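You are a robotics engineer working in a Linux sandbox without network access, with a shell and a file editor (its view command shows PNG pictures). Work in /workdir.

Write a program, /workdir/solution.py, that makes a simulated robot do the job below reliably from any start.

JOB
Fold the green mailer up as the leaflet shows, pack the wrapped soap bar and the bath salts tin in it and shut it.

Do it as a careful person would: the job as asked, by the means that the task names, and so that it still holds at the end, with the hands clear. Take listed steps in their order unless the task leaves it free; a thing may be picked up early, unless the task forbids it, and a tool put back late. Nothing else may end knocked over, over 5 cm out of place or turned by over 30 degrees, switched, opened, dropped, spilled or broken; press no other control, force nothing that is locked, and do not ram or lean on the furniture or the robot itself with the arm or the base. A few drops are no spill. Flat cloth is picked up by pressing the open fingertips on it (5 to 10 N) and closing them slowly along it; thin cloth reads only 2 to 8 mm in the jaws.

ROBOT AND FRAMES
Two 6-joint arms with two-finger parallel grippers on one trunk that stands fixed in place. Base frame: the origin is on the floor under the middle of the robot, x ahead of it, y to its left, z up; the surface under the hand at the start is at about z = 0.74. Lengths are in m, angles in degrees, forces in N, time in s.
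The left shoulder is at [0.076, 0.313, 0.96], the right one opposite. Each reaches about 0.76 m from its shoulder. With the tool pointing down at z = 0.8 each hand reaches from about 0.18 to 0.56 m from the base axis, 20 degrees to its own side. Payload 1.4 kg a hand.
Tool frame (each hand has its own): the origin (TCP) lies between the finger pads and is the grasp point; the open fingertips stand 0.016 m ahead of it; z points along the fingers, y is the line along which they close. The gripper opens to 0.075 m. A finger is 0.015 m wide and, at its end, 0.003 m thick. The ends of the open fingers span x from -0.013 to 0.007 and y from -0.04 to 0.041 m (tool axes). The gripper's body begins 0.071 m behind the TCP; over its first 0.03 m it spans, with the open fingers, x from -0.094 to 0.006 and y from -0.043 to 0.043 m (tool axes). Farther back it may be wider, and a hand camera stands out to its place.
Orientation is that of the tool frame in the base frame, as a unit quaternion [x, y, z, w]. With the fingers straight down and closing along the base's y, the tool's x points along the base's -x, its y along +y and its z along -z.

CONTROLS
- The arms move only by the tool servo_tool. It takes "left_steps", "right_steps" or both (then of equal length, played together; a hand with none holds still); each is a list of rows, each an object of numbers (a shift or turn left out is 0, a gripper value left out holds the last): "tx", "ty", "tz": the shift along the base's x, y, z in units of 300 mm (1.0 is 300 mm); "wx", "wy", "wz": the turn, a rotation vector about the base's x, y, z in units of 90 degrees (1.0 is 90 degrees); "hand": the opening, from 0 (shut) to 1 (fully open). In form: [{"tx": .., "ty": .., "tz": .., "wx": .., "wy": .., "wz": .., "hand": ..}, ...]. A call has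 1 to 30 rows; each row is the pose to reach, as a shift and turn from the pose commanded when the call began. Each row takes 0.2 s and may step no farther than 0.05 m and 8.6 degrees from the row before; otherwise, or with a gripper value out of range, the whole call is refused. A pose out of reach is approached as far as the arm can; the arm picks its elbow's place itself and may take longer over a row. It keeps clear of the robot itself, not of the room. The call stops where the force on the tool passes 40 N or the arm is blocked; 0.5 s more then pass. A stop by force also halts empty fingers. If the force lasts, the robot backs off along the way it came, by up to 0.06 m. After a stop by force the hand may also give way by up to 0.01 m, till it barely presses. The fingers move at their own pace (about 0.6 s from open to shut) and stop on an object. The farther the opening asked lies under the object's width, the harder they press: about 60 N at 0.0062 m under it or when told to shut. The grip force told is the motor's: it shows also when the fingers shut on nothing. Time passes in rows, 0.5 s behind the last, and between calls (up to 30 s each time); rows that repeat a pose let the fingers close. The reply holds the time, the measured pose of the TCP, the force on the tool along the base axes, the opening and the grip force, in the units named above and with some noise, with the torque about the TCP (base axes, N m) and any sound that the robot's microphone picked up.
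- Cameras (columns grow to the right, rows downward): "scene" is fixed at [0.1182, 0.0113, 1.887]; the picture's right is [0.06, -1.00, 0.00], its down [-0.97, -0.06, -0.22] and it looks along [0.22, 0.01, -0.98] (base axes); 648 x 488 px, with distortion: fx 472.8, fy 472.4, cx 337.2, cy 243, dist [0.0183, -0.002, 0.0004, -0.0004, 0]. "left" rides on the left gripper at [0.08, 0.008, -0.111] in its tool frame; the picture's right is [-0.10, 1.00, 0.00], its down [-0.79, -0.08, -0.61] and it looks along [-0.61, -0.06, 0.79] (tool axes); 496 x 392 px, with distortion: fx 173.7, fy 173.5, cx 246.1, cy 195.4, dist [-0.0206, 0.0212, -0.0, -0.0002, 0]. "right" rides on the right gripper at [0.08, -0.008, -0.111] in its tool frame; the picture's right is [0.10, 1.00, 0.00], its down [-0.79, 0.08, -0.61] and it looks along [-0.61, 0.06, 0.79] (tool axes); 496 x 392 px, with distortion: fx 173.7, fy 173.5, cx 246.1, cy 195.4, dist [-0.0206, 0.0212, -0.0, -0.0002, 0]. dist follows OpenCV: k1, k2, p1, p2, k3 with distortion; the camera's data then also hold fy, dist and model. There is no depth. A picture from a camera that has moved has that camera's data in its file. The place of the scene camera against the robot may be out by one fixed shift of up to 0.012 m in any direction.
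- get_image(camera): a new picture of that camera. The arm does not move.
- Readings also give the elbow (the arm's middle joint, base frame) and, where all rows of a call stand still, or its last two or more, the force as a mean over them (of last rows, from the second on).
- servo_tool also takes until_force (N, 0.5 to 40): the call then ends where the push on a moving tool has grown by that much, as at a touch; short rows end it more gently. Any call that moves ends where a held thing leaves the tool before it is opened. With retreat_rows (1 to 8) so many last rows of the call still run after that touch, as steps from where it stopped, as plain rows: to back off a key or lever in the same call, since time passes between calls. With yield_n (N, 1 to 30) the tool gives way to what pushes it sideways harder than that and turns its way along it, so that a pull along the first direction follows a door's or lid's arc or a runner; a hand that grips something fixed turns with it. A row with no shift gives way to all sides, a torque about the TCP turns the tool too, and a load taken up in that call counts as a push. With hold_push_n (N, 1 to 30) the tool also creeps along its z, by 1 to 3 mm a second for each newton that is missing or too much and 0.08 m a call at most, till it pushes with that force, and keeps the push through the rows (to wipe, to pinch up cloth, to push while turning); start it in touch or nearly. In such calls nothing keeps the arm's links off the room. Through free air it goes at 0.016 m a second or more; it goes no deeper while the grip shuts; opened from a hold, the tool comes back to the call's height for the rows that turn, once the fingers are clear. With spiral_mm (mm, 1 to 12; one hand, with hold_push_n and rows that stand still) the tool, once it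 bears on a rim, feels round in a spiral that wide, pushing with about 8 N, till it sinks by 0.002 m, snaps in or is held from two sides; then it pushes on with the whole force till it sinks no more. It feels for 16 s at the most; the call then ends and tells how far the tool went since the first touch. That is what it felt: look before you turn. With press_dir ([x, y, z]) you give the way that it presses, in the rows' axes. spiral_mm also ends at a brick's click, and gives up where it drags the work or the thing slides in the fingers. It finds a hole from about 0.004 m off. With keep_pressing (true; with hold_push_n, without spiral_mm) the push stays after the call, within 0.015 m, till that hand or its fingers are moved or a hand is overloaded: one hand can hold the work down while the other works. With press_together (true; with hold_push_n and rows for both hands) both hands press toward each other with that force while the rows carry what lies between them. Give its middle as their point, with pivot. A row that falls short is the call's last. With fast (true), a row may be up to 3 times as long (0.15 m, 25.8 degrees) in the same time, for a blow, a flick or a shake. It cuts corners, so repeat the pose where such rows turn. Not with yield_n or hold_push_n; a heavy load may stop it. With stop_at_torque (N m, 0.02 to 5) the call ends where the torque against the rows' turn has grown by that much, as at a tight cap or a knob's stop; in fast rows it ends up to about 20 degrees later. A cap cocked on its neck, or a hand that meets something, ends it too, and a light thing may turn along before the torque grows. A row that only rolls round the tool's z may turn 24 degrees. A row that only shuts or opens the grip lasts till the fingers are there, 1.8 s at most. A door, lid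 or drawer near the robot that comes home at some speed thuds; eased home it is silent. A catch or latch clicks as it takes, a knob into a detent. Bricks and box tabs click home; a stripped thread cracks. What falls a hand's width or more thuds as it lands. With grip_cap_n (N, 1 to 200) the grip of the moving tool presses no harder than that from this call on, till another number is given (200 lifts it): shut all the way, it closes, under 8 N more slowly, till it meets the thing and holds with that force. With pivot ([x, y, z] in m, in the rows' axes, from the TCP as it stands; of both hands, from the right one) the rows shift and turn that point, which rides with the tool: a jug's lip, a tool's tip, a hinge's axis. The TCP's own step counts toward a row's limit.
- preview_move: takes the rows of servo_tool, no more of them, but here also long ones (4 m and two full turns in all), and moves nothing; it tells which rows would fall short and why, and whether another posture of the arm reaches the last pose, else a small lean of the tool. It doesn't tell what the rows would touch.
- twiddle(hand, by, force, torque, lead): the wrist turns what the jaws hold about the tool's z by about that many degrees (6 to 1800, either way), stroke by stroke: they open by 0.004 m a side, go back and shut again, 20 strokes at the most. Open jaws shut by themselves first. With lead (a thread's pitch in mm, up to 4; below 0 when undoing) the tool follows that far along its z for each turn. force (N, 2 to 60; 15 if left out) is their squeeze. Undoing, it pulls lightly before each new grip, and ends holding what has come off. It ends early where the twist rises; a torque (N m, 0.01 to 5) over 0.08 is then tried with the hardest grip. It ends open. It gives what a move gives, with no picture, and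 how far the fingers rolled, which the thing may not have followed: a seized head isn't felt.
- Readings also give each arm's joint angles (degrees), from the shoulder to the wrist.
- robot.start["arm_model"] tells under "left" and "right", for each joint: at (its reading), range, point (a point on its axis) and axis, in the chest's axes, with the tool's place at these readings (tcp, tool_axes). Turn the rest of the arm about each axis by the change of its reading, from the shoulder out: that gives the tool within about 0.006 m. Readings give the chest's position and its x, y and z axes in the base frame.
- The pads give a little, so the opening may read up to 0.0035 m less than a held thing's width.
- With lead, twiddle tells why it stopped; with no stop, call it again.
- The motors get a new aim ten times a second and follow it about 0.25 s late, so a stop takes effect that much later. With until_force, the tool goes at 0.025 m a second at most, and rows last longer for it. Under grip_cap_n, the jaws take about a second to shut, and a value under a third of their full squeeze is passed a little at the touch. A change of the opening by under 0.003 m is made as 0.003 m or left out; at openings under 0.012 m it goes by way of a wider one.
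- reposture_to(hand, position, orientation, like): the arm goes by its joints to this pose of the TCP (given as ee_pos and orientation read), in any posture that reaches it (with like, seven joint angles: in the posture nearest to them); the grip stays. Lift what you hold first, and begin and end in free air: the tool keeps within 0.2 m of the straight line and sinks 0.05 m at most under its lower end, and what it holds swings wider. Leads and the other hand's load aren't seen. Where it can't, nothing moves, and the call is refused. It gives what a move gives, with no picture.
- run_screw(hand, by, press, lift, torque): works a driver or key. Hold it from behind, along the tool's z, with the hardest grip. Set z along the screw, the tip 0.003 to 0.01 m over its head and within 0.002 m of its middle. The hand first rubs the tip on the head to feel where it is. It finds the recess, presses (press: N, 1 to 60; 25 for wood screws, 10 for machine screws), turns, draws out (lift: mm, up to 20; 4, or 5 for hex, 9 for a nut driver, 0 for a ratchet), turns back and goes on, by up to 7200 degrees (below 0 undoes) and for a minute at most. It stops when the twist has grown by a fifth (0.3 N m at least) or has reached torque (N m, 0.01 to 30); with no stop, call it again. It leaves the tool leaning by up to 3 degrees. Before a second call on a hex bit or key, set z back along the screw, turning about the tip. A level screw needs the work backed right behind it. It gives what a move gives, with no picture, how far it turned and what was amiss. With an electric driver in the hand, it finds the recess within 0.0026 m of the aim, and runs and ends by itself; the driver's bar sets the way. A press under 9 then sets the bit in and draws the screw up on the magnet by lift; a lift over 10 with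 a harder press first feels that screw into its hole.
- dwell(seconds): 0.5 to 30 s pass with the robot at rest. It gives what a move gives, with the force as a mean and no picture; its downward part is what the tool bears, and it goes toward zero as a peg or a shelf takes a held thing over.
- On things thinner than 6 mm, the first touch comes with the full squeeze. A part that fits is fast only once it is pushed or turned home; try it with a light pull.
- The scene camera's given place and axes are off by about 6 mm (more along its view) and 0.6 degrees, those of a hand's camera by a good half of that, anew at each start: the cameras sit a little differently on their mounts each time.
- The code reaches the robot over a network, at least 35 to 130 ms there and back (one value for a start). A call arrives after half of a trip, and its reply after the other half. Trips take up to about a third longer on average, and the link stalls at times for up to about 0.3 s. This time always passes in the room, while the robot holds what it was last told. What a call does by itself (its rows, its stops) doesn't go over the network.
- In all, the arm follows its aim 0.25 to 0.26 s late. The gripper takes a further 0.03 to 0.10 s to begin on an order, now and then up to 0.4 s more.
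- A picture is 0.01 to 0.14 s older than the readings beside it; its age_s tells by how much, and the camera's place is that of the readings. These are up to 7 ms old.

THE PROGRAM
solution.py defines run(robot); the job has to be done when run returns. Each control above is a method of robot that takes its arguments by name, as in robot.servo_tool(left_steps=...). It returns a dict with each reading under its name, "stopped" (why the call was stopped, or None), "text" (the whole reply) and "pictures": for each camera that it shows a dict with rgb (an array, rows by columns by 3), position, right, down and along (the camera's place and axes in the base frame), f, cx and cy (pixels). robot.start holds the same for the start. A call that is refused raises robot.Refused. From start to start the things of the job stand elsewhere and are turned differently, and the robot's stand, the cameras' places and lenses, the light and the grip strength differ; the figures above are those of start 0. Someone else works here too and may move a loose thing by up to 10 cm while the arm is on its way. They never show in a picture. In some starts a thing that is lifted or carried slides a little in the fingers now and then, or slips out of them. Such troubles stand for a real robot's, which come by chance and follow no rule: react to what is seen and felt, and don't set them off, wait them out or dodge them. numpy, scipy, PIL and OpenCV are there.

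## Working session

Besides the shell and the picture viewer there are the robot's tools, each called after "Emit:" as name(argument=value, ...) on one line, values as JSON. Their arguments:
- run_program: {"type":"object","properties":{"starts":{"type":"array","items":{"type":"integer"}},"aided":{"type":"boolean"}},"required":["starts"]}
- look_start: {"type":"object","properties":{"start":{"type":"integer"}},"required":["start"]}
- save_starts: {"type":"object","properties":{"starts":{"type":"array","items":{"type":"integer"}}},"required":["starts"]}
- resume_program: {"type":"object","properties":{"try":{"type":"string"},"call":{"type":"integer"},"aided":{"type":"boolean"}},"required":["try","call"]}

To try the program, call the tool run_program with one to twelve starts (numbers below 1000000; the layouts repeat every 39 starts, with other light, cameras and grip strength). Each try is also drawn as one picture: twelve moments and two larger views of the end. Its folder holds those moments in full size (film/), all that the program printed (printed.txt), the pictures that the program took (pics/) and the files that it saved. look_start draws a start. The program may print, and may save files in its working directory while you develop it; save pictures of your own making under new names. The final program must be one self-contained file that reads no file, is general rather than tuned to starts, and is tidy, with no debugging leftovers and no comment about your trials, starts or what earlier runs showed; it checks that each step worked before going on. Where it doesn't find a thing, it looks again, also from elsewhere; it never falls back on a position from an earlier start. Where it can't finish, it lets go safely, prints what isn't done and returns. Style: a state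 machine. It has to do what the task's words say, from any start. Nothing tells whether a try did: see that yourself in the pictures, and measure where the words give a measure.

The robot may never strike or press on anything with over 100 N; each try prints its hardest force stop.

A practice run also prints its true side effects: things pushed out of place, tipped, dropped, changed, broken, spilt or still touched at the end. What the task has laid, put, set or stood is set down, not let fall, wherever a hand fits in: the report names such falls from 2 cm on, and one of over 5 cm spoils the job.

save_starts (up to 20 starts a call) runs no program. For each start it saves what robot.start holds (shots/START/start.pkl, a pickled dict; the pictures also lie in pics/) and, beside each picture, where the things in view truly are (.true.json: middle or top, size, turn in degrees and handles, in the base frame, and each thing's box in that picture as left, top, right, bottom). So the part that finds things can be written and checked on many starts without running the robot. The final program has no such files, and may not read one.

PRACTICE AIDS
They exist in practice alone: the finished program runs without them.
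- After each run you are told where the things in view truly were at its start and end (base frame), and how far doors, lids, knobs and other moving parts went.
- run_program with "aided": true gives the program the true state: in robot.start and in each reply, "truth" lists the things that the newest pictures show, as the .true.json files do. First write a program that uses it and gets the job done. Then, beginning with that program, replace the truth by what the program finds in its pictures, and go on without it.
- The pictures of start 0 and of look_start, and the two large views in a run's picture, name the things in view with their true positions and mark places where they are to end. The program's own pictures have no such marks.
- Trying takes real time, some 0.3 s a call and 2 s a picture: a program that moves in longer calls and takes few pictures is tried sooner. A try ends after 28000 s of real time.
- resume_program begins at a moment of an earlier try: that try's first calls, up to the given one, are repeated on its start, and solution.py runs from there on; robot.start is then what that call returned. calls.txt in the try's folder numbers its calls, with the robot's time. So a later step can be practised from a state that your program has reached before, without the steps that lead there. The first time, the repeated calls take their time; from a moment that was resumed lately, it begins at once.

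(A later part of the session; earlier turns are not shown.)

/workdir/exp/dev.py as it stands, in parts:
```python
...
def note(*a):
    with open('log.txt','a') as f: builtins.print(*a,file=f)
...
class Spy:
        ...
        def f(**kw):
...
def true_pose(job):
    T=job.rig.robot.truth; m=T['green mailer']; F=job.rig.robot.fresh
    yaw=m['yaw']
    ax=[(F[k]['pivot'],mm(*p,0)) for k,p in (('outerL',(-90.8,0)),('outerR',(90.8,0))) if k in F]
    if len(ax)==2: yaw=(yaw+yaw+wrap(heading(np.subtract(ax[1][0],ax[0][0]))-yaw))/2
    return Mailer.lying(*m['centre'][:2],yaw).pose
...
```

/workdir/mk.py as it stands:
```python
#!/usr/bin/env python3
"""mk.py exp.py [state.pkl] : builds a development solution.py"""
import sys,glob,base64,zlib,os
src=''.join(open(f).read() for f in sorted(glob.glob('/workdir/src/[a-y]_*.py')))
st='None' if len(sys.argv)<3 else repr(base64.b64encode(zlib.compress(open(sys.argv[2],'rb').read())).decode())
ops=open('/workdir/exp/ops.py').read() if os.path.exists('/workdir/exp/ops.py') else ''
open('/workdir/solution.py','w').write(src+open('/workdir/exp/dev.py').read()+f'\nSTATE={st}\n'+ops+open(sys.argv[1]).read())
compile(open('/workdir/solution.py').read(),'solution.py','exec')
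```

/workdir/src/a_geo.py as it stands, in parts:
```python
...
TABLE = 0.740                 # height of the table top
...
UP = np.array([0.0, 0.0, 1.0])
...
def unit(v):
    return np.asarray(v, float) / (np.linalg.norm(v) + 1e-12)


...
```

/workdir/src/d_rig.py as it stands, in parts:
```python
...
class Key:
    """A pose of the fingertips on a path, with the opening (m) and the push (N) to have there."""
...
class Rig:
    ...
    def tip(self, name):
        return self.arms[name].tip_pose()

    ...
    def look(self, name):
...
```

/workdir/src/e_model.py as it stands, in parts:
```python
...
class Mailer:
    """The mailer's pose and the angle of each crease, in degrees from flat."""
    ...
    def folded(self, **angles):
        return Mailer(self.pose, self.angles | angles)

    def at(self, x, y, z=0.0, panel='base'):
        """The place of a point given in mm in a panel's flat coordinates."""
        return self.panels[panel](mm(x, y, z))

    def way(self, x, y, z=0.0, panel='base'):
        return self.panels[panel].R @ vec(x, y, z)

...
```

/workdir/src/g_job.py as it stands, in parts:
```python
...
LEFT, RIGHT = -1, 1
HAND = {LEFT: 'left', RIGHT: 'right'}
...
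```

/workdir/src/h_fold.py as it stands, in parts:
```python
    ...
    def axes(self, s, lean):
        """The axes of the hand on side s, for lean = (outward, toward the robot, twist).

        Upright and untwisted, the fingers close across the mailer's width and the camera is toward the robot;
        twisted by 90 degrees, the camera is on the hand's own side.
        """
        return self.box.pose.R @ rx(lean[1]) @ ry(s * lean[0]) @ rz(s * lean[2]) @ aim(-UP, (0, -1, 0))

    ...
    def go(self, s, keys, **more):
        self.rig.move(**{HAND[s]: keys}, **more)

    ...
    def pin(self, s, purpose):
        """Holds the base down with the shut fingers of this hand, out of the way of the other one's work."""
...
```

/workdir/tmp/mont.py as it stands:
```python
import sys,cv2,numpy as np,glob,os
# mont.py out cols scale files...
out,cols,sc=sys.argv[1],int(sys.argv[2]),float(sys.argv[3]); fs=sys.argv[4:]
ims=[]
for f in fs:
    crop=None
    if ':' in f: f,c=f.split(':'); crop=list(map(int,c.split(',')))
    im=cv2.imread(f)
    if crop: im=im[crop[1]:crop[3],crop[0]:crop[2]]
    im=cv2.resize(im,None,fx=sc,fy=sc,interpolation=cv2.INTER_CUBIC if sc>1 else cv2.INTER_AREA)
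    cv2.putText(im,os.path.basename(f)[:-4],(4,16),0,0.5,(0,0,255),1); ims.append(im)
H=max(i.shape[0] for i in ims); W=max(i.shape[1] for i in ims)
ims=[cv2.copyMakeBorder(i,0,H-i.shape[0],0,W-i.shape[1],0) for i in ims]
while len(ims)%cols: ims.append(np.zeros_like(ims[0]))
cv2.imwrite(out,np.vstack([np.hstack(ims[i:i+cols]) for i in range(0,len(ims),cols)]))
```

Emit:
run_program(starts=[8,1,5,13,19,26], aided=true)

```text
start 8: the program ran to its end; ended at 230 s after 138 calls; force stops 0; side effects: none; picture: runs/091_start8/film.png
truly, at the start (base frame, m): green mailer middle [0.437, -0.01, 0.741], turned -93.0 degrees; wrapped soap bar middle [0.572, 0.149, 0.749], turned -123.0 degrees; green mailer inside top [0.441, -0.011, 0.742], turned -93.0 degrees; bath salts tin middle [0.582, -0.338, 0.749], turned 94.0 degrees; green mailer left inner wall middle [0.447, 0.178, 0.741], turned to 0.0 degrees (shut 90.0, open 0.0); green mailer left wall top middle [0.445, 0.145, 0.741], turned to 0.0 degrees (shut 90.0, open 0.0); green mailer right inner wall middle [0.428, -0.198, 0.741], turned to 0.0 degrees (shut 90.0, open 0.0); green mailer left front ear middle [0.358, 0.107, 0.741], turned to -0.0 degrees (shut 90.0, open 0.0); green mailer left outer wall middle [0.443, 0.111, 0.741], turned to -0.0 degrees (shut 90.0, open 0.0); green mailer right wall top middle [0.43, -0.165, 0.741], turned to 0.0 degrees (shut 90.0, open 0.0)
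truly, at the end (base frame, m): green mailer middle [0.41, 0.001, 0.741], turned -94.0 degrees; wrapped soap bar middle [0.489, 0.474, 0.749], turned -174.0 degrees; green mailer inside top [0.414, 0.0, 0.742], turned -94.0 degrees; bath salts tin middle [0.382, -0.46, 0.749], turned 120.0 degrees; green mailer right inner wall middle [0.397, -0.187, 0.741], turned to 0.1 degrees (shut 90.0, open 0.0); green mailer right wall top middle [0.399, -0.154, 0.741], turned to 0.0 degrees (shut 90.0, open 0.0); green mailer left inner wall middle [0.423, 0.188, 0.741], turned to -0.0 degrees (shut 90.0, open 0.0); green mailer right front ear middle [0.317, -0.106, 0.741], turned to 0.0 degrees (shut 90.0, open 0.0); green mailer left front ear middle [0.333, 0.119, 0.741], turned to 0.0 degrees (shut 90.0, open 0.0); green mailer left wall top middle [0.421, 0.156, 0.741], turned to -0.1 degrees (shut 90.0, open 0.0); green mailer right outer wall middle [0.402, -0.121, 0.741], turned to 0.0 degrees (shut 90.0, open 0.0); green mailer left outer wall middle [0.418, 0.122, 0.741], turned to 0.0 degrees (shut 90.0, open 0.0); green mailer right back ear middle [0.488, -0.118, 0.741], turned to 0.2 degrees (shut 90.0, open 0.0); green mailer left back ear middle [0.503, 0.108, 0.741], turned to 0.1 degrees (shut 90.0, open 0.0); green mailer front wall middle [0.324, 0.007, 0.741], turned to 0.0 degrees (shut 90.0, open 0.0); green mailer right lid wing middle [0.577, -0.117, 0.741], turned to 0.0 degrees (shut 90.0, open 0.0)
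truly, parts that move: green mailer left inner wall turns from 90 (shut) to 0 (open) degrees: 0 at the start, 0 to 0 on the way, -0 at the end; green mailer left wall top turns from 90 (shut) to 0 (open) degrees: 0 at the start, -0.1 to 0 on the way, -0.1 at the end; green mailer right inner wall turns from 90 (shut) to 0 (open) degrees: 0 at the start, 0 to 0.1 on the way, 0.1 at the end; green mailer left front ear turns from 90 (shut) to 0 (open) degrees: -0 at the start, -0 to -0 on the way, 0 at the end; green mailer left outer wall turns from 90 (shut) to 0 (open) degrees: -0 at the start, -0 to 0.1 on the way, 0 at the end; green mailer right wall top turns from 90 (shut) to 0 (open) degrees: 0 at the start, 0 to 0 on the way, 0 at the end; green mailer right front ear turns from 90 (shut) to 0 (open) degrees: -0 at the start, -0 to -0 on the way, 0 at the end; green mailer right outer wall turns from 90 (shut) to 0 (open) degrees: -0 at the start, -0 to 0.1 on the way, 0 at the end
Not done: lift the front wall, lift the lid, fold the back wall up, fold the front wall up, fold the left ears in, fold the right ears in, stand the front wall upright, stand the back wall upright, lift the right flap, roll the right wall in, lift the left flap, roll the left wall in, fold the tuck flap, fold the left wing, fold the right wing, pack the soap, pack the tin, crease the lid, shut the lid (it did not work in several tries).

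start 1: the program ran to its end; ended at 266 s after 205 calls; force stops 0; side effects: none; picture: runs/091_start1/film.png
truly, at the start (base frame, m): green mailer middle [0.448, -0.08, 0.741], turned -72.0 degrees; wrapped soap bar middle [0.537, 0.22, 0.749], turned 6.0 degrees; green mailer inside top [0.452, -0.079, 0.742], turned -72.0 degrees; bath salts tin middle [0.666, -0.229, 0.749], turned 61.0 degrees; green mailer right front ear middle [0.401, -0.214, 0.741], turned to -0.0 degrees (shut 90.0, open 0.0); green mailer front wall middle [0.366, -0.106, 0.741], turned to 0.0 degrees (shut 90.0, open 0.0); green mailer right outer wall middle [0.485, -0.196, 0.741], turned to -0.0 degrees (shut 90.0, open 0.0); green mailer right wall top middle [0.495, -0.228, 0.741], turned to 0.0 degrees (shut 90.0, open 0.0); green mailer right inner wall middle [0.505, -0.259, 0.741], turned to 0.0 degrees (shut 90.0, open 0.0); green mailer left front ear middle [0.333, 0.002, 0.741], turned to -0.0 degrees (shut 90.0, open 0.0); green mailer right back ear middle [0.564, -0.162, 0.741], turned to 0.0 degrees (shut 90.0, open 0.0); green mailer back wall middle [0.531, -0.053, 0.741], turned to -0.0 degrees (shut 90.0, open 0.0); green mailer left outer wall middle [0.411, 0.036, 0.741], turned to -0.0 degrees (shut 90.0, open 0.0); green mailer left wall top middle [0.401, 0.068, 0.741], turned to 0.0 degrees (shut 90.0, open 0.0); green mailer left back ear middle [0.495, 0.054, 0.741], turned to 0.0 degrees (shut 90.0, open 0.0); green mailer left inner wall middle [0.391, 0.099, 0.741], turned to 0.0 degrees (shut 90.0, open 0.0)
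truly, at the end (base frame, m): green mailer middle [0.44, -0.047, 0.741], turned -75.0 degrees; wrapped soap bar middle [0.521, 0.455, 0.749], turned 3.0 degrees; green mailer inside top [0.444, -0.046, 0.742], turned -75.0 degrees; bath salts tin middle [0.359, -0.473, 0.749], turned 73.0 degrees; green mailer right front ear middle [0.387, -0.178, 0.741], turned to 0.0 degrees (shut 90.0, open 0.0); green mailer left inner wall middle [0.391, 0.135, 0.741], turned to 0.0 degrees (shut 90.0, open 0.0); green mailer right inner wall middle [0.489, -0.228, 0.741], turned to 0.0 degrees (shut 90.0, open 0.0); green mailer left wall top middle [0.399, 0.103, 0.741], turned to -0.0 degrees (shut 90.0, open 0.0); green mailer right wall top middle [0.48, -0.197, 0.741], turned to -0.0 degrees (shut 90.0, open 0.0); green mailer right outer wall middle [0.472, -0.165, 0.741], turned to 0.0 degrees (shut 90.0, open 0.0); green mailer left outer wall middle [0.408, 0.071, 0.741], turned to 0.0 degrees (shut 90.0, open 0.0); green mailer left front ear middle [0.328, 0.04, 0.741], turned to 0.0 degrees (shut 90.0, open 0.0); green mailer front wall middle [0.356, -0.069, 0.741], turned to 0.0 degrees (shut 90.0, open 0.0); green mailer left back ear middle [0.493, 0.085, 0.741], turned to 0.0 degrees (shut 90.0, open 0.0); green mailer right back ear middle [0.552, -0.134, 0.741], turned to 0.0 degrees (shut 90.0, open 0.0); green mailer left lid wing middle [0.58, 0.101, 0.741], turned to 0.0 degrees (shut 90.0, open 0.0)
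truly, parts that move: green mailer right front ear turns from 90 (shut) to 0 (open) degrees: -0 at the start, -0 to -0 on the way, 0 at the end; green mailer front wall turns from 90 (shut) to 0 (open) degrees: 0 at the start, 0 to 0 on the way, 0 at the end; green mailer right outer wall turns from 90 (shut) to 0 (open) degrees: -0 at the start, -0 to -0 on the way, 0 at the end; green mailer right wall top turns from 90 (shut) to 0 (open) degrees: 0 at the start, -0.1 to 0 on the way, -0 at the end; green mailer right inner wall turns from 90 (shut) to 0 (open) degrees: 0 at the start, 0 to 0.1 on the way, 0 at the end; green mailer left front ear turns from 90 (shut) to 0 (open) degrees: -0 at the start, -0 to -0 on the way, 0 at the end; green mailer right back ear turns from 90 (shut) to 0 (open) degrees: 0 at the start, 0 to 0 on the way, 0 at the end; green mailer back wall turns from 90 (shut) to 0 (open) degrees: -0 at the start, -0 to -0 on the way, 0 at the end
Not done: lift the front wall, lift the lid, fold the back wall up, fold the front wall up, fold the left ears in, fold the right ears in, stand the front wall upright, stand the back wall upright, lift the right flap, roll the right wall in, lift the left flap, roll the left wall in, fold the tuck flap, fold the left wing, fold the right wing, pack the soap, pack the tin, crease the lid, shut the lid (it did not work in several tries).

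start 5: the program ran to its end; ended at 248 s after 147 calls; force stops 0; side effects: none; picture: runs/091_start5/film.png
truly, at the start (base frame, m): green mailer middle [0.339, 0.135, 0.741], turned -120.0 degrees; wrapped soap bar middle [0.478, 0.261, 0.751], turned 83.0 degrees; green mailer inside top [0.343, 0.133, 0.742], turned -120.0 degrees; bath salts tin middle [0.578, -0.073, 0.749], turned -6.0 degrees; green mailer left front ear middle [0.321, 0.276, 0.741], turned to -0.0 degrees (shut 90.0, open 0.0); green mailer front wall middle [0.264, 0.178, 0.741], turned to -0.0 degrees (shut 90.0, open 0.0); green mailer left outer wall middle [0.4, 0.241, 0.741], turned to -0.0 degrees (shut 90.0, open 0.0); green mailer left wall top middle [0.416, 0.27, 0.741], turned to 0.0 degrees (shut 90.0, open 0.0); green mailer left inner wall middle [0.433, 0.298, 0.741], turned to -0.0 degrees (shut 90.0, open 0.0); green mailer left back ear middle [0.47, 0.191, 0.741], turned to 0.0 degrees (shut 90.0, open 0.0); green mailer back wall middle [0.415, 0.092, 0.741], turned to 0.0 degrees (shut 90.0, open 0.0); green mailer right front ear middle [0.209, 0.079, 0.741], turned to -0.0 degrees (shut 90.0, open 0.0); green mailer right outer wall middle [0.279, 0.029, 0.741], turned to -0.0 degrees (shut 90.0, open 0.0); leaflet middle [0.626, -0.365, 0.873], turned -77.0 degrees; green mailer right wall top middle [0.262, 0.0, 0.741], turned to -0.0 degrees (shut 90.0, open 0.0); green mailer left lid wing middle [0.543, 0.14, 0.741], turned to 0.0 degrees (shut 90.0, open 0.0)
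truly, at the end (base frame, m): green mailer middle [0.389, 0.004, 0.741], turned -96.0 degrees; wrapped soap bar middle [0.518, 0.454, 0.749], turned 4.0 degrees; green mailer inside top [0.393, 0.004, 0.742], turned -96.0 degrees; bath salts tin middle [0.366, -0.472, 0.749], turned -10.0 degrees; green mailer right inner wall middle [0.369, -0.183, 0.741], turned to 0.1 degrees (shut 90.0, open 0.0); green mailer left inner wall middle [0.409, 0.191, 0.741], turned to 0.0 degrees (shut 90.0, open 0.0); green mailer left front ear middle [0.316, 0.126, 0.742], turned to 0.0 degrees (shut 90.0, open 0.0); green mailer left wall top middle [0.405, 0.159, 0.741], turned to -0.1 degrees (shut 90.0, open 0.0); green mailer right wall top middle [0.372, -0.15, 0.741], turned to -0.0 degrees (shut 90.0, open 0.0); green mailer left outer wall middle [0.402, 0.125, 0.741], turned to 0.0 degrees (shut 90.0, open 0.0); green mailer right front ear middle [0.292, -0.099, 0.742], turned to 0.0 degrees (shut 90.0, open 0.0); green mailer right outer wall middle [0.376, -0.117, 0.741], turned to 0.0 degrees (shut 90.0, open 0.0); green mailer right back ear middle [0.462, -0.117, 0.741], turned to 0.2 degrees (shut 90.0, open 0.0); green mailer left back ear middle [0.486, 0.108, 0.741], turned to 0.0 degrees (shut 90.0, open 0.0); leaflet middle [0.653, -0.445, 0.873], turned -76.0 degrees; green mailer front wall middle [0.303, 0.013, 0.742], turned to 1.1 degrees (shut 90.0, open 0.0)
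truly, parts that move: green mailer left front ear turns from 90 (shut) to 0 (open) degrees: -0 at the start, -0 to -0 on the way, 0 at the end; green mailer front wall turns from 90 (shut) to 0 (open) degrees: -0 at the start, -0 to 1.2 on the way, 1.1 at the end; green mailer left outer wall turns from 90 (shut) to 0 (open) degrees: -0 at the start, -0 to -0 on the way, 0 at the end; green mailer left wall top turns from 90 (shut) to 0 (open) degrees: 0 at the start, -0.1 to 0 on the way, -0.1 at the end; green mailer left inner wall turns from 90 (shut) to 0 (open) degrees: -0 at the start, -0 to 0.1 on the way, 0 at the end; green mailer left back ear turns from 90 (shut) to 0 (open) degrees: 0 at the start, 0 to 0 on the way, 0 at the end; green mailer back wall turns from 90 (shut) to 0 (open) degrees: 0 at the start, 0 to 0 on the way, 0 at the end; green mailer right front ear turns from 90 (shut) to 0 (open) degrees: -0 at the start, -0 to -0 on the way, 0 at the end
Not done: lift the front wall, lift the lid, fold the back wall up, fold the front wall up, fold the left ears in, fold the right ears in, stand the front wall upright, stand the back wall upright, lift the right flap, roll the right wall in, lift the left flap, roll the left wall in, fold the tuck flap, fold the left wing, fold the right wing, pack the soap, pack the tin, crease the lid, shut the lid (it did not work in several tries).

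start 13: the program ran to its end; ended at 684 s after 542 calls; force stops 5, the hardest at 40 N; side effects: none; picture: runs/091_start13/film.png
truly, at the start (base frame, m): green mailer middle [0.477, -0.067, 0.741], turned -56.0 degrees; wrapped soap bar middle [0.738, 0.087, 0.75], turned -159.0 degrees; green mailer inside top [0.481, -0.065, 0.742], turned -56.0 degrees; bath salts tin middle [0.581, -0.357, 0.749], turned 149.0 degrees; green mailer left inner wall middle [0.372, 0.089, 0.741], turned to -0.0 degrees (shut 90.0, open 0.0); green mailer right front ear middle [0.47, -0.209, 0.741], turned to -0.0 degrees (shut 90.0, open 0.0)
truly, at the end (base frame, m): green mailer middle [0.4, 0.0, 0.741], turned -46.0 degrees; wrapped soap bar middle [0.723, 0.127, 0.749], turned 145.0 degrees; bath salts tin middle [0.581, -0.357, 0.749], turned 149.0 degrees; green mailer left inner wall middle [0.27, 0.136, 0.741], turned to 0.0 degrees (shut 90.0, open 0.0); green mailer left lid wing middle [0.453, 0.196, 0.741], turned to 0.0 degrees (shut 90.0, open 0.0); green mailer left back ear middle [0.384, 0.14, 0.741], turned to 0.0 degrees (shut 90.0, open 0.0); green mailer left wall top middle [0.293, 0.112, 0.741], turned to 0.0 degrees (shut 90.0, open 0.0); green mailer right front ear middle [0.416, -0.141, 0.741], turned to 0.0 degrees (shut 90.0, open 0.0); green mailer left outer wall middle [0.316, 0.088, 0.741], turned to -0.0 degrees (shut 90.0, open 0.0); green mailer front wall middle [0.338, -0.06, 0.741], turned to -0.0 degrees (shut 90.0, open 0.0); green mailer right inner wall middle [0.53, -0.137, 0.741], turned to 0.0 degrees (shut 90.0, open 0.0); green mailer right wall top middle [0.507, -0.113, 0.741], turned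 to 0.0 degrees (shut 90.0, open 0.0); green mailer left front ear middle [0.26, 0.023, 0.741], turned to 0.0 degrees (shut 90.0, open 0.0); green mailer right outer wall middle [0.484, -0.089, 0.741], turned to -0.0 degrees (shut 90.0, open 0.0); green mailer lid middle [0.525, 0.119, 0.741], turned to 0.0 degrees (shut 90.0, open 0.0); green mailer back wall middle [0.463, 0.06, 0.741], turned to -0.0 degrees (shut 90.0, open 0.0)
truly, parts that move: green mailer left inner wall turns from 90 (shut) to 0 (open) degrees: -0 at the start, -0 to -0 on the way, 0 at the end; green mailer right front ear turns from 90 (shut) to 0 (open) degrees: -0 at the start, -0 to -0 on the way, 0 at the end; green mailer front wall turns from 90 (shut) to 0 (open) degrees: 0 at the start, 0 to 0 on the way, -0 at the end; green mailer left wall top turns from 90 (shut) to 0 (open) degrees: -0 at the start, -0 to -0 on the way, 0 at the end; green mailer right outer wall turns from 90 (shut) to 0 (open) degrees: 0 at the start, 0 to 0 on the way, -0 at the end; green mailer right wall top turns from 90 (shut) to 0 (open) degrees: 0 at the start, 0 to 0 on the way, 0 at the end; green mailer right inner wall turns from 90 (shut) to 0 (open) degrees: 0 at the start, 0 to 0 on the way, 0 at the end; green mailer left front ear turns from 90 (shut) to 0 (open) degrees: -0 at the start, -0 to -0 on the way, 0 at the end
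Not done: lift the front wall, lift the lid, fold the back wall up, fold the front wall up, fold the left ears in, fold the right ears in, stand the front wall upright, stand the back wall upright, lift the right flap, roll the right wall in, lift the left flap, roll the left wall in, fold the tuck flap, fold the left wing, fold the right wing, pack the soap, pack the tin, crease the lid, shut the lid (the soap stays in the way).

start 19: the program ran to its end; ended at 240 s after 138 calls; force stops 0; side effects: none; picture: runs/091_start19/film.png
truly, at the start (base frame, m): green mailer middle [0.264, 0.1, 0.741], turned -78.0 degrees; wrapped soap bar middle [0.597, 0.202, 0.749], turned 145.0 degrees; green mailer inside top [0.268, 0.101, 0.742], turned -78.0 degrees; bath salts tin middle [0.433, -0.178, 0.749], turned 145.0 degrees; green mailer right wall top middle [0.297, -0.051, 0.741], turned to 0.0 degrees (shut 90.0, open 0.0); green mailer right outer wall middle [0.29, -0.019, 0.741], turned to -0.0 degrees (shut 90.0, open 0.0); green mailer right inner wall middle [0.304, -0.083, 0.741], turned to 0.0 degrees (shut 90.0, open 0.0); green mailer right front ear middle [0.205, -0.028, 0.741], turned to -0.0 degrees (shut 90.0, open 0.0); green mailer right back ear middle [0.372, 0.008, 0.741], turned to 0.0 degrees (shut 90.0, open 0.0); green mailer front wall middle [0.18, 0.082, 0.741], turned to 0.0 degrees (shut 90.0, open 0.0); green mailer back wall middle [0.349, 0.119, 0.741], turned to -0.0 degrees (shut 90.0, open 0.0); green mailer right lid wing middle [0.457, 0.034, 0.741], turned to 0.0 degrees (shut 90.0, open 0.0); green mailer lid middle [0.433, 0.137, 0.741], turned to -0.0 degrees (shut 90.0, open 0.0); green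 mailer left front ear middle [0.157, 0.193, 0.741], turned to -0.0 degrees (shut 90.0, open 0.0); green mailer left outer wall middle [0.238, 0.22, 0.741], turned to -0.0 degrees (shut 90.0, open 0.0); green mailer left back ear middle [0.324, 0.229, 0.741], turned to 0.0 degrees (shut 90.0, open 0.0)
truly, at the end (base frame, m): green mailer middle [0.381, 0.08, 0.741], turned -86.0 degrees; wrapped soap bar middle [0.5, 0.462, 0.749], turned -175.0 degrees; green mailer inside top [0.385, 0.08, 0.742], turned -86.0 degrees; bath salts tin middle [0.36, -0.468, 0.749], turned 146.0 degrees; green mailer left inner wall middle [0.367, 0.267, 0.741], turned to 0.0 degrees (shut 90.0, open 0.0); green mailer left wall top middle [0.37, 0.235, 0.741], turned to -0.1 degrees (shut 90.0, open 0.0); green mailer left front ear middle [0.288, 0.186, 0.741], turned to -0.0 degrees (shut 90.0, open 0.0); green mailer left outer wall middle [0.372, 0.201, 0.741], turned to 0.0 degrees (shut 90.0, open 0.0); green mailer left back ear middle [0.458, 0.199, 0.741], turned to 0.0 degrees (shut 90.0, open 0.0); green mailer front wall middle [0.295, 0.073, 0.741], turned to 0.9 degrees (shut 90.0, open 0.0); green mailer right inner wall middle [0.396, -0.108, 0.741], turned to 0.1 degrees (shut 90.0, open 0.0); green mailer right wall top middle [0.393, -0.075, 0.741], turned to 0.1 degrees (shut 90.0, open 0.0); green mailer left lid wing middle [0.547, 0.198, 0.741], turned to 0.0 degrees (shut 90.0, open 0.0); green mailer right front ear middle [0.305, -0.039, 0.741], turned to 0.0 degrees (shut 90.0, open 0.0); green mailer back wall middle [0.468, 0.086, 0.741], turned to 0.0 degrees (shut 90.0, open 0.0); green mailer right outer wall middle [0.391, -0.042, 0.741], turned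 to 0.0 degrees (shut 90.0, open 0.0)
truly, parts that move: green mailer right wall top turns from 90 (shut) to 0 (open) degrees: 0 at the start, 0 to 0.1 on the way, 0.1 at the end; green mailer right outer wall turns from 90 (shut) to 0 (open) degrees: -0 at the start, -0 to -0 on the way, 0 at the end; green mailer right inner wall turns from 90 (shut) to 0 (open) degrees: 0 at the start, 0 to 0.1 on the way, 0.1 at the end; green mailer right front ear turns from 90 (shut) to 0 (open) degrees: -0 at the start, -0 to -0 on the way, 0 at the end; green mailer right back ear turns from 90 (shut) to 0 (open) degrees: 0 at the start, 0 to 0.2 on the way, 0.2 at the end; green mailer front wall turns from 90 (shut) to 0 (open) degrees: 0 at the start, 0 to 1.3 on the way, 0.9 at the end; green mailer back wall turns from 90 (shut) to 0 (open) degrees: -0 at the start, -0 to -0 on the way, 0 at the end; green mailer right lid wing turns from 90 (shut) to 0 (open) degrees: 0 at the start, 0 to 0 on the way, 0 at the end
Not done: lift the front wall, lift the lid, fold the back wall up, fold the front wall up, fold the left ears in, fold the right ears in, stand the front wall upright, stand the back wall upright, lift the right flap, roll the right wall in, lift the left flap, roll the left wall in, fold the tuck flap, fold the left wing, fold the right wing, pack the soap, pack the tin, crease the lid, shut the lid (it did not work in several tries).

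start 26: the program ran to its end; ended at 325 s after 205 calls; force stops 0; side effects: none; picture: runs/091_start26/film.png
truly, at the start (base frame, m): green mailer middle [0.391, -0.011, 0.741], turned 45.0 degrees; wrapped soap bar middle [0.526, 0.312, 0.749], turned -106.0 degrees; green mailer inside top [0.388, -0.008, 0.742], turned 45.0 degrees; bath salts tin middle [0.466, -0.251, 0.749], turned 74.0 degrees; green mailer right lid wing middle [0.342, 0.187, 0.741], turned to 0.0 degrees (shut 90.0, open 0.0); green mailer tuck flap middle [0.21, 0.17, 0.741], turned to -0.0 degrees (shut 90.0, open 0.0); green mailer left inner wall middle [0.258, -0.144, 0.741], turned to 0.0 degrees (shut 90.0, open 0.0); green mailer left front ear middle [0.371, -0.151, 0.741], turned to -0.0 degrees (shut 90.0, open 0.0); green mailer left wall top middle [0.281, -0.121, 0.741], turned to 0.0 degrees (shut 90.0, open 0.0); green mailer lid middle [0.268, 0.111, 0.741], turned to -0.0 degrees (shut 90.0, open 0.0); green mailer left outer wall middle [0.305, -0.097, 0.741], turned to -0.0 degrees (shut 90.0, open 0.0); green mailer right back ear middle [0.41, 0.13, 0.741], turned to 0.0 degrees (shut 90.0, open 0.0)
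truly, at the end (base frame, m): green mailer middle [0.393, -0.002, 0.741], turned -90.0 degrees; wrapped soap bar middle [0.502, 0.468, 0.749], turned -175.0 degrees; green mailer inside top [0.397, -0.002, 0.742], turned -90.0 degrees; bath salts tin middle [0.369, -0.469, 0.749], turned 86.0 degrees; green mailer right inner wall middle [0.395, -0.19, 0.741], turned to 0.1 degrees (shut 90.0, open 0.0); green mailer left inner wall middle [0.392, 0.186, 0.741], turned to 0.0 degrees (shut 90.0, open 0.0); green mailer right wall top middle [0.394, -0.157, 0.741], turned to 0.0 degrees (shut 90.0, open 0.0); green mailer left wall top middle [0.392, 0.153, 0.741], turned to -0.1 degrees (shut 90.0, open 0.0); green mailer right front ear middle [0.309, -0.116, 0.741], turned to 0.0 degrees (shut 90.0, open 0.0); green mailer left front ear middle [0.307, 0.11, 0.741], turned to 0.0 degrees (shut 90.0, open 0.0); green mailer right outer wall middle [0.394, -0.124, 0.741], turned to 0.0 degrees (shut 90.0, open 0.0); green mailer left outer wall middle [0.393, 0.12, 0.741], turned to 0.0 degrees (shut 90.0, open 0.0); green mailer right back ear middle [0.48, -0.115, 0.741], turned to 0.2 degrees (shut 90.0, open 0.0); green mailer left back ear middle [0.478, 0.112, 0.741], turned to 0.1 degrees (shut 90.0, open 0.0); green mailer front wall middle [0.307, -0.003, 0.741], turned to 0.0 degrees (shut 90.0, open 0.0); green mailer left lid wing middle [0.567, 0.105, 0.741], turned to 0.0 degrees (shut 90.0, open 0.0)
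truly, parts that move: green mailer right lid wing turns from 90 (shut) to 0 (open) degrees: 0 at the start, 0 to 0 on the way, 0 at the end; green mailer tuck flap turns from 90 (shut) to 0 (open) degrees: -0 at the start, -0 to -0 on the way, 0 at the end; green mailer left inner wall turns from 90 (shut) to 0 (open) degrees: 0 at the start, 0 to 0.1 on the way, 0 at the end; green mailer left front ear turns from 90 (shut) to 0 (open) degrees: -0 at the start, -0 to -0 on the way, 0 at the end; green mailer left wall top turns from 90 (shut) to 0 (open) degrees: 0 at the start, -0.1 to 0 on the way, -0.1 at the end; green mailer lid turns from 90 (shut) to 0 (open) degrees: -0 at the start, -0 to -0 on the way, -0 at the end; green mailer left outer wall turns from 90 (shut) to 0 (open) degrees: -0 at the start, -0 to -0 on the way, 0 at the end; green mailer right back ear turns from 90 (shut) to 0 (open) degrees: 0 at the start, 0 to 0.2 on the way, 0.2 at the end
Not done: lift the front wall, lift the lid, fold the back wall up, fold the front wall up, fold the left ears in, fold the right ears in, stand the front wall upright, stand the back wall upright, lift the right flap, roll the right wall in, lift the left flap, roll the left wall in, fold the tuck flap, fold the left wing, fold the right wing, pack the soap, pack the tin, crease the lid, shut the lid (it did not work in several tries).
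```

```bash
cd /workdir && ./lg 210 zzz 8 | head -70; ./lg 210 zzz 5 | grep -A9 "STEP" | head -40
```

```text
== /workdir/runs/091_start8
table near 0.20500000000000002 far [0.7  0.7  0.7  0.71 0.71 0.9  0.9  0.9  0.9  0.9  0.9  0.9  0.81 0.8  0.8  0.82 0.8 ]
shift [-0.0035 -0.0006  0.      0.      0.     -0.0162]
   soap [0.57  0.137 0.74 ] err [-0.8 -2.1]
   tin [ 0.5735 -0.349   0.74  ] err [ 0.6 -1. ]
SAVED call 37 t=43.5 surveyed
hover soap 0.79 [0.     0.0015 0.     0.     0.     0.    ]
hover soap 0.74 [-0.0135 -0.0015  0.      0.      0.      0.0175]
hover tin 0.76 [-0.006  0.     0.     0.     0.     0.   ]
hover tin 0.79 [-0.003  0.     0.     0.     0.     0.   ]
[60] SEE 0.96 0.2s at [ 0.437 -0.018] -93.8 off [ 3.8 -0.7  0.1] err [ 3.9  0.3 -0.1] tilt 0 
PLACE [0.38  0.    0.741] -85.99999999991401 cramped False gap 0.06423786494709426
   [61] down left tip [0.4232 0.1733 0.7405] box [-190.4  -26.4   -0.5] err [-1.4  0.5 -2.5] [-0.   0.2  0. ] F [2.1, -0.5, 9.8] w 0.0
   [61] down right tip [ 0.3991 -0.2072  0.7406] box [190.9 -25.5  -0.4] err [-0.6 -0.9 -2.4] [ 0.1  0.2 -0.1] F [0.8, 0.4, 8.4] w 0.0
   [62] dragged left tip [0.3448 0.1877 0.7414] box [-199.6 -105.6    0.4] err [ 4.4 -0.6 -0.1] [-0.4 -0.6 -0.2] F [5.6, -0.5, 5.1] w 0.0
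   [63] dragged right tip [ 0.3713 -0.1936  0.7415] box [179.1 -54.1   0.5] err [ 3.6 -1.4 -0. ] [-0.3 -0.6  0.4] F [5.8, 0.9, 5.9] w 0.0
   [63] trimmed left tip [0.3405 0.1881 0.7413] box [-199.7 -109.9    0.3] err [ 3.6 -0.7 -0.2] [-0.4 -0.7 -0.2] F [3.7, -0.7, 3.3] w 0.0
   [63] trimmed right tip [ 0.3713 -0.1936  0.7415] box [179.1 -54.1   0.5] err [ 3.6 -1.4 -0. ] [-0.3 -0.6  0.4] F [5.8, 0.9, 5.9] w 0.0
[67] SEE 0.95 0.3s at [ 0.395 -0.005] -89.3 off [14.9 -5.  -3.3] err [ 1.5  0.1 -0.1] tilt 0 
[71] SEE 0.96 0.2s at [ 0.395 -0.005] -89.3 off [ 0.2  0.3 -0. ] err [ 1.7  0.4 -0.1] tilt 0 
STEP lift the front wall 1
SAVED call 71 t=104.9 
[75] SEE 0.91 0.2s at [ 0.395 -0.005] -89.2 off [ 0.3 -0.5  0.1] err [ 2.  -0.1 -0.1] tilt 0 
[79]   . tipped M [0.4, 0.002, 0.741] yaw -89.0 tilt 0 front=1
   [79]  left tip [0.3735 0.0386 0.7811] box [-44.1 -21.3  40.1] err [ 46.6 -10.3   4.6] [-2.6 -9.8  0.1] F [-4.7, 1.8, 1.9] w 0.0658
[86] SEE 0.93 0.5s at [ 0.398 -0.006] -90.2 off [ 2.3 -0.8 -1. ] err [ 1.3 -0.8 -0.3] tilt 0 front*=0(-0)
STEP lift the front wall 2
SAVED call 86 t=130.2 
[90]   . tipped M [0.402, 0.001, 0.741] yaw -90.0 tilt 0 front=1
   [90]  left tip [0.3765 0.0391 0.7806] box [-45.  -21.5  39.6] err [ 46.3 -10.2   4.6] [ -2.8 -10.    0.1] F [-5.9, 2.5, 0.2] w 0.0661
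[97] SEE 0.93 0.6s at [ 0.4   -0.006] -91.3 off [ 2.2 -0.4 -1.1] err [ 1.5 -0.2 -0.4] tilt 0 front*=1(-0)
STEP lift the front wall 3
SAVED call 97 t=150.8 
[101]   . tipped M [0.406, 0.001, 0.741] yaw -92.0 tilt 0 
   [101]  left tip [0.3792 0.0391 0.7797] box [-45.  -21.7  38.7] err [ 45.9 -11.    4.1] [-3.  -9.9 -0.2] F [-5.5, 2.6, 0.4] w 0.0658
[108] SEE 0.93 0.5s at [ 0.403 -0.007] -92.7 off [ 3.4 -0.7 -1.4] err [ 0.9 -0.9  0.2] tilt 0 front*=0(+0)
STEP lift the front wall 4
SAVED call 108 t=171.5 
[112]   . tipped M [0.408, 0.001, 0.741] yaw -93.0 tilt 0 
   [112]  left tip [0.385  0.0396 0.7809] box [-45.8 -20.5  39.9] err [ 46.8 -11.4   4.5] [ -3.2 -10.   -0.1] F [-6.1, 2.3, 0.7] w 0.0658
[119] SEE 0.93 0.4s at [ 0.405 -0.007] -93.7 off [ 2.   0.2 -1. ] err [ 0.9 -0.6  0.2] tilt 0 front*=0(+0)
STEP lift the front wall 5
SAVED call 119 t=192.1 
[123]   . tipped M [0.41, 0.001, 0.741] yaw -94.0 tilt 0 
   [123]  left tip [0.3886 0.0398 0.7805] box [-45.5 -19.7  39.5] err [ 47.4 -12.6   4.3] [-3.6 -9.9 -0.3] F [-5.7, 2.3, 0.9] w 0.0658
[130] SEE 0.94 0.4s at [ 0.408 -0.007] -94.9 off [ 2.2 -0.1 -1.2] err [ 1.1 -0.7  0.1] tilt 0 front*=-0(-0)
GIVE UP it did not work in several tries
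SAVED call 138 t=229.6 end
STEP lift the front wall 1
SAVED call 80 t=121.7 
[84] SEE 0.88 0.2s at [0.368 0.012] -89.6 off [ 0.1 -0.   0. ] err [ 0.4  2.5 -0. ] tilt 0 
[88]   . tipped M [0.38, 0.004, 0.741] yaw -92.0 tilt 0 front=1
   [88]  left tip [0.3442 0.0572 0.7806] box [-45.  -23.4  39.6] err [44.5 -9.7  4.1] [-2.5 -9.7 -0.2] F [-4.3, 3.2, -0.6] w 0.066
[95] SEE 0.90 0.8s at [0.371 0.012] -90.8 off [ 2.6 -0.4 -1.2] err [ 1.   2.1 -0.2] tilt 0 front*=1(-0)
STEP lift the front wall 2
SAVED call 95 t=147.4 
[99]   . tipped M [0.383, 0.004, 0.741] yaw -93.0 tilt 0 
   [99]  left tip [0.348  0.0574 0.7799] box [-45.1 -23.2  38.9] err [ 44.5 -10.5   4.4] [-2.2 -9.8 -0.2] F [-5.3, 2.8, 1.0] w 0.066
[106] SEE 0.91 0.6s at [0.373 0.012] -91.9 off [ 2.6 -0.2 -1.1] err [ 0.6  1.7 -0.3] tilt 0 front*=-0(-0)
STEP lift the front wall 3
SAVED call 106 t=168.5 
[110]   . tipped M [0.385, 0.004, 0.741] yaw -94.0 tilt 0 front=1
   [110]  left tip [0.3517 0.0586 0.7797] box [-46.1 -23.   38.7] err [ 44.6 -10.4   3.2] [-2.5 -9.7 -0.1] F [-5.0, 1.7, 1.1] w 0.066
[117] SEE 0.91 0.5s at [0.375 0.012] -92.7 off [ 1.7  0.1 -0.9] err [ 0.3  1.8 -0.2] tilt 0 front*=1(-0)
STEP lift the front wall 4
SAVED call 117 t=189.2 
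[121]   . tipped M [0.387, 0.004, 0.741] yaw -95.0 tilt 0 
   [121]  left tip [0.3556 0.0598 0.78  ] box [-47.  -21.5  39. ] err [ 45.9 -10.2   4.5] [-2.5 -9.9 -0.2] F [-4.2, 3.0, 0.7] w 0.0656
[128] SEE 0.90 0.6s at [0.377 0.012] -93.8 off [ 2.5  0.  -1. ] err [ 0.8  1.8 -0.2] tilt 0 front*=0(-0)
STEP lift the front wall 5
SAVED call 128 t=210.1 
[132]   . tipped M [0.389, 0.004, 0.741] yaw -96.0 tilt 0 front=1
   [132]  left tip [0.3584 0.0589 0.7803] box [-45.7 -22.   39.3] err [ 45.1 -12.3   3.8] [-2.9 -9.7 -0.4] F [-4.7, 2.6, 0.2] w 0.066
[139] SEE 0.91 0.5s at [0.379 0.012] -94.8 off [ 1.7  0.2 -1. ] err [ 0.4  1.9 -0.2] tilt 0 front*=1(-0)
GIVE UP it did not work in several tries
SAVED call 147 t=248.1 end
```

```bash
cd /workdir && cat exp/e73.py; cat runs/090_start5/log.txt | cut -c1-200 | head -70; rm -f tmp/m.png; python3 tmp/mont.py tmp/m.png 2 1.3 runs/091_start8/pics/079_left.png runs/091_start8/pics/074_right.png
```

```text
def trial(self,s,panel,edge,normal,lean,stage,force,down,opening,hold=0.5,speed=0.07):
    box, R = self.box, self.axes(s, lean)
    out = box.way(*unit((s * normal[0], normal[1], 0)))
    across=R[:,1]*np.sign(R[:,1]@out)*opening/2000
    def key(point, gap, push=0.0, down=0.0, speed=0.03, wait=0):
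        return Key(point + out * gap / 1000-across, R, opening/1000, -push * out - down * UP, wait, speed)
    now = box.at(s * edge[0], edge[1], 0, panel); below = (now[2] - TABLE - 0.002) * UP
    foot=now-below; top=box.folded(**stage).at(s * edge[0], edge[1], 0, panel) - below
    loc=lambda: np.round([(self.rig.tip(HAND[s]).t+across-now)@out*1000,(self.rig.tip(HAND[s]).t[2]+across[2]-TABLE)*1000],1)
    self.go(s,[key(foot+0.03*UP,9,speed=None),key(foot+0.012*UP,9,speed=0.1),key(foot,8),key(foot,8,0,down)]); a=loc()
    self.go(s,[key(foot,0,force,down),key(foot,0,force,hold,wait=1)]); b=loc()
    self.go(s,[key(top,0,force,speed=speed)]); c=loc()
    self.rig.look(HAND[s]); T=self.rig.robot.fresh
    note(lean,opening,'F',force,'down',down,'hold',hold,a,b,c,{k:T[k]['now'] for k in stage if k in T},T['green mailer']['centre'],T['green mailer']['yaw'])
    self.go(s,[key(top,20,speed=0.1),key(foot+0.03*UP,20,speed=0.1)])
    self.box=Mailer(self.shift@true_pose(self),self.box.angles)
def main(job):
    job.pin(RIGHT,'front')
    job.go(LEFT,job.key(LEFT,45,-130,70,(20,-18,90)))
    for lean,op in (((20,8,90),45),((5,8,90),45),((0,8,90),45),((10,5,90),70),((10,14,90),30)):
        for force,down in ((5.5,4),(3,4),(4,7)):
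            try: trial(job,LEFT,'front',(45,-117.6),(0,-1),lean,dict(front=12),force,down,op)
            except Trouble as t: note(lean,t)
    obs(job)
[89] SEE M [0.395, 0.001, 0.741] yaw -88.0 tilt 0 
(20, 8, 90) 45 F 5.5 down 4 hold 0.5 [10.5  4.7] [-3.   5.9] [-5.3 12.6] {'front': 5.3} [0.395, 0.001, 0.741] -88.0
(20, 8, 90) 45 F 3 down 4 hold 0.5 [10.8  4.9] [6.9 4.7] [-14.4  18.2] {'front': 0.2} [0.395, 0.001, 0.741] -88.0
(20, 8, 90) 45 F 4 down 7 hold 0.5 [12.2  4.2] [-2.1  6. ] [-20.   22.3] {'front': 1.2} [0.395, 0.001, 0.741] -88.0
(5, 8, 90) 45 F 5.5 down 4 hold 0.5 [8.  3.1] [-3.1  4.5] [-5.5 12. ] {'front': 7.1} [0.396, 0.001, 0.741] -88.0
(5, 8, 90) 45 F 3 down 4 hold 0.5 [10.6  3.1] [-1.   4.1] [-11.   17.5] {'front': 1.0} [0.396, 0.001, 0.741] -88.0
(5, 8, 90) 45 F 4 down 7 hold 0.5 [11.3  2.8] [-1.4  4.4] [-3.7 11.7] {'front': 6.8} [0.396, 0.001, 0.741] -88.0
(0, 8, 90) 45 F 5.5 down 4 hold 0.5 [10.1  2.7] [-2.1  4. ] [-4.3 12.7] {'front': 6.9} [0.396, 0.002, 0.741] -88.0
(0, 8, 90) 45 F 3 down 4 hold 0.5 [9.6 2.8] [-0.9  3.6] [-10.   16.7] {'front': 0.7} [0.396, 0.002, 0.741] -88.0
(0, 8, 90) 45 F 4 down 7 hold 0.5 [12.3  2.1] [-1.9  3.8] [-4.2 12.4] {'front': 7.8} [0.396, 0.002, 0.741] -89.0
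(10, 5, 90) 70 F 5.5 down 4 hold 0.5 [10.2  3.1] [-1.7  4.6] [-3.1 12.8] {'front': 7.1} [0.396, 0.002, 0.741] -89.0
(10, 5, 90) 70 F 3 down 4 hold 0.5 [10.7  3.1] [-0.5  3.9] [-14.6  18.8] {'front': 1.2} [0.396, 0.002, 0.741] -89.0
(10, 5, 90) 70 F 4 down 7 hold 0.5 [10.7  2.5] [-1.2  4.1] [-2.4 14.3] {'front': 9.5} [0.396, 0.002, 0.741] -89.0
(10, 14, 90) 30 F 5.5 down 4 hold 0.5 [10.3  4.3] [-3.3  5.8] [-24.9  28. ] {'front': -0.0} [0.397, 0.002, 0.741] -89.0
(10, 14, 90) 30 F 3 down 4 hold 0.5 [10.1  4.5] [-1.   5.3] [-12.6  20.1] {'front': -0.0} [0.397, 0.002, 0.741] -89.0
(10, 14, 90) 30 F 4 down 7 hold 0.5 [12.   3.8] [-2.2  5.8] [-16.6  22.8] {'front': -0.0} [0.398, 0.002, 0.741] -89.0
[168]  M [0.398, 0.002, 0.741] yaw -89.0 tilt 0 
SAVED call 168 t=224.7 end[ WARN:0@0.050] global loadsave.cpp:275 findDecoder imread_('runs/091_start8/pics/074_right.png'): can't open/read file: check file path/integrity
Traceback (most recent call last):
  File "/workdir/tmp/mont.py", line 10, in <module>
    im=cv2.resize(im,None,fx=sc,fy=sc,interpolation=cv2.INTER_CUBIC if sc>1 else cv2.INTER_AREA)
cv2.error: OpenCV(4.12.0) /io/opencv/modules/imgproc/src/resize.cpp:4208: error: (-215:Assertion failed) !ssize.empty() in function 'resize'
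```

View /workdir/tmp/m.png

```text
The path /workdir/tmp/m.png does not exist. Please provide a valid path.
```

```bash
cd /workdir && cat > exp/e74.py <<'EOF'
def trial(self,s,panel,edge,normal,leans,stage,force,down,opening,hold=0.5,speed=0.07):
    box = self.box
    out = box.way(*unit((s * normal[0], normal[1], 0)))
    def acr(R): return R[:,1]*np.sign(R[:,1]@out)*opening/2000
    def key(point, gap, push=0.0, down=0.0, speed=0.03, wait=0, k=0):
        R=self.axes(s, leans[k])
        return Key(point + out * gap / 1000-acr(R), R, opening/1000, -push * out - down * UP, wait, speed)
    now = box.at(s * edge[0], edge[1], 0, panel); below = (now[2] - TABLE - 0.002) * UP
    foot=now-below; top=box.folded(**stage).at(s * edge[0], edge[1], 0, panel) - below
    def loc():
        p=self.rig.tip(HAND[s]); f=p.t+acr(p.R)
        return np.round([(f-now)@out*1000,(f[2]-TABLE)*1000,np.degrees(np.arcsin(-p.R[:,2]@out))],1)
    self.go(s,[key(foot+0.03*UP,9,speed=None),key(foot+0.012*UP,9,speed=0.1),key(foot,8),key(foot,8,0,down)]); a=loc()
    self.go(s,[key(foot,0,force,down),key(foot,0,force,hold,wait=1)]); b=loc()
    self.go(s,[key(top,0,force,speed=speed,k=1)]); c=loc()
    self.rig.look(HAND[s]); T=self.rig.robot.fresh
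    note(leans,opening,'F',force,'down',down,'hold',hold,a,b,c,{k:T[k]['now'] for k in stage if k in T},T['green mailer']['centre'],T['green mailer']['yaw'])
    self.go(s,[key(top,20,speed=0.1),key(foot+0.03*UP,20,speed=0.1)])
    self.box=Mailer(self.shift@true_pose(self),self.box.angles)
def main(job):
    job.pin(RIGHT,'front')
    job.go(LEFT,job.key(LEFT,45,-130,70,(20,-18,90)))
    for x,leans,op,force,down,hold in ((55,((8,4,90),(10,-1,90)),66,6,4,.5),(55,((8,4,90),(8,4,90)),66,6,4,.5),(45,((10,5,90),(10,5,90)),70,5.5,4,.5),
          (45,((5,8,90),(5,8,90)),45,5.5,4,.5),(45,((5,8,90),(5,3,90)),45,5.5,4,.5),(45,((5,8,90),(5,13,90)),45,5.5,4,.5),(45,((5,8,90),(5,8,90)),66,6,4,.5),(45,((5,8,90),(5,8,90)),66,6,7,3),(45,((5,8,90),(5,3,90)),66,6,7,3)):
        try: trial(job,LEFT,'front',(x,-117.6),(0,-1),leans,dict(front=12),force,down,op,hold)
        except Trouble as t: note(leans,t)
EOF
./mk.py exp/e74.py runs/091_start5/state_80.pkl
```

```text
(no output)
```

Emit:
resume_program(try="091_start5", call=80, aided=true)

```text
start 5: the program ran to its end; ended at 186 s after 50 calls; force stops 0; side effects: pillow box is still touched; picture: runs/092_start5/film.png
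truly, at the start (base frame, m): green mailer middle [0.339, 0.135, 0.741], turned -120.0 degrees; wrapped soap bar middle [0.478, 0.261, 0.751], turned 83.0 degrees; green mailer inside top [0.343, 0.133, 0.742], turned -120.0 degrees; bath salts tin middle [0.578, -0.073, 0.749], turned -6.0 degrees; green mailer left front ear middle [0.321, 0.276, 0.741], turned to -0.0 degrees (shut 90.0, open 0.0); green mailer front wall middle [0.264, 0.178, 0.741], turned to -0.0 degrees (shut 90.0, open 0.0); green mailer left outer wall middle [0.4, 0.241, 0.741], turned to -0.0 degrees (shut 90.0, open 0.0); green mailer left wall top middle [0.416, 0.27, 0.741], turned to 0.0 degrees (shut 90.0, open 0.0); green mailer left inner wall middle [0.433, 0.298, 0.741], turned to -0.0 degrees (shut 90.0, open 0.0); green mailer left back ear middle [0.47, 0.191, 0.741], turned to 0.0 degrees (shut 90.0, open 0.0); green mailer back wall middle [0.415, 0.092, 0.741], turned to 0.0 degrees (shut 90.0, open 0.0); green mailer right front ear middle [0.209, 0.079, 0.741], turned to -0.0 degrees (shut 90.0, open 0.0); green mailer right outer wall middle [0.279, 0.029, 0.741], turned to -0.0 degrees (shut 90.0, open 0.0); leaflet middle [0.626, -0.365, 0.873], turned -77.0 degrees; green mailer right wall top middle [0.262, 0.0, 0.741], turned to -0.0 degrees (shut 90.0, open 0.0); green mailer left lid wing middle [0.543, 0.14, 0.741], turned to 0.0 degrees (shut 90.0, open 0.0)
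truly, at the end (base frame, m): green mailer middle [0.382, 0.004, 0.741], turned -93.0 degrees; wrapped soap bar middle [0.518, 0.454, 0.749], turned 4.0 degrees; green mailer inside top [0.386, 0.004, 0.742], turned -93.0 degrees; bath salts tin middle [0.366, -0.472, 0.749], turned -10.0 degrees; green mailer back wall middle [0.469, 0.0, 0.741], turned to 0.0 degrees (shut 90.0, open 0.0); green mailer front wall middle [0.296, 0.009, 0.741], turned to 0.0 degrees (shut 90.0, open 0.0); green mailer left front ear middle [0.303, 0.122, 0.741], turned to 0.0 degrees (shut 90.0, open 0.0); green mailer right back ear middle [0.462, -0.113, 0.741], turned to 0.1 degrees (shut 90.0, open 0.0); green mailer right outer wall middle [0.376, -0.118, 0.741], turned to 0.0 degrees (shut 90.0, open 0.0); green mailer lid middle [0.555, -0.005, 0.741], turned to -0.0 degrees (shut 90.0, open 0.0); green mailer left back ear middle [0.474, 0.113, 0.741], turned to 0.0 degrees (shut 90.0, open 0.0); green mailer left outer wall middle [0.389, 0.126, 0.741], turned to 0.0 degrees (shut 90.0, open 0.0); green mailer right lid wing middle [0.551, -0.111, 0.741], turned to 0.0 degrees (shut 90.0, open 0.0); green mailer right front ear middle [0.291, -0.104, 0.741], turned to 0.0 degrees (shut 90.0, open 0.0); green mailer left wall top middle [0.391, 0.159, 0.741], turned to -0.0 degrees (shut 90.0, open 0.0); green mailer right inner wall middle [0.373, -0.184, 0.741], turned to 0.1 degrees (shut 90.0, open 0.0)
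truly, parts that move: green mailer left front ear turns from 90 (shut) to 0 (open) degrees: -0 at the start, -0 to -0 on the way, 0 at the end; green mailer front wall turns from 90 (shut) to 0 (open) degrees: -0 at the start, -0 to 9.8 on the way, 0 at the end; green mailer left outer wall turns from 90 (shut) to 0 (open) degrees: -0 at the start, -0 to -0 on the way, 0 at the end; green mailer left wall top turns from 90 (shut) to 0 (open) degrees: 0 at the start, -0.1 to 0 on the way, -0 at the end; green mailer left inner wall turns from 90 (shut) to 0 (open) degrees: -0 at the start, -0 to 0.1 on the way, 0 at the end; green mailer left back ear turns from 90 (shut) to 0 (open) degrees: 0 at the start, 0 to 0 on the way, 0 at the end; green mailer back wall turns from 90 (shut) to 0 (open) degrees: 0 at the start, 0 to 0 on the way, 0 at the end; green mailer right front ear turns from 90 (shut) to 0 (open) degrees: -0 at the start, -0 to -0 on the way, 0 at the end
```

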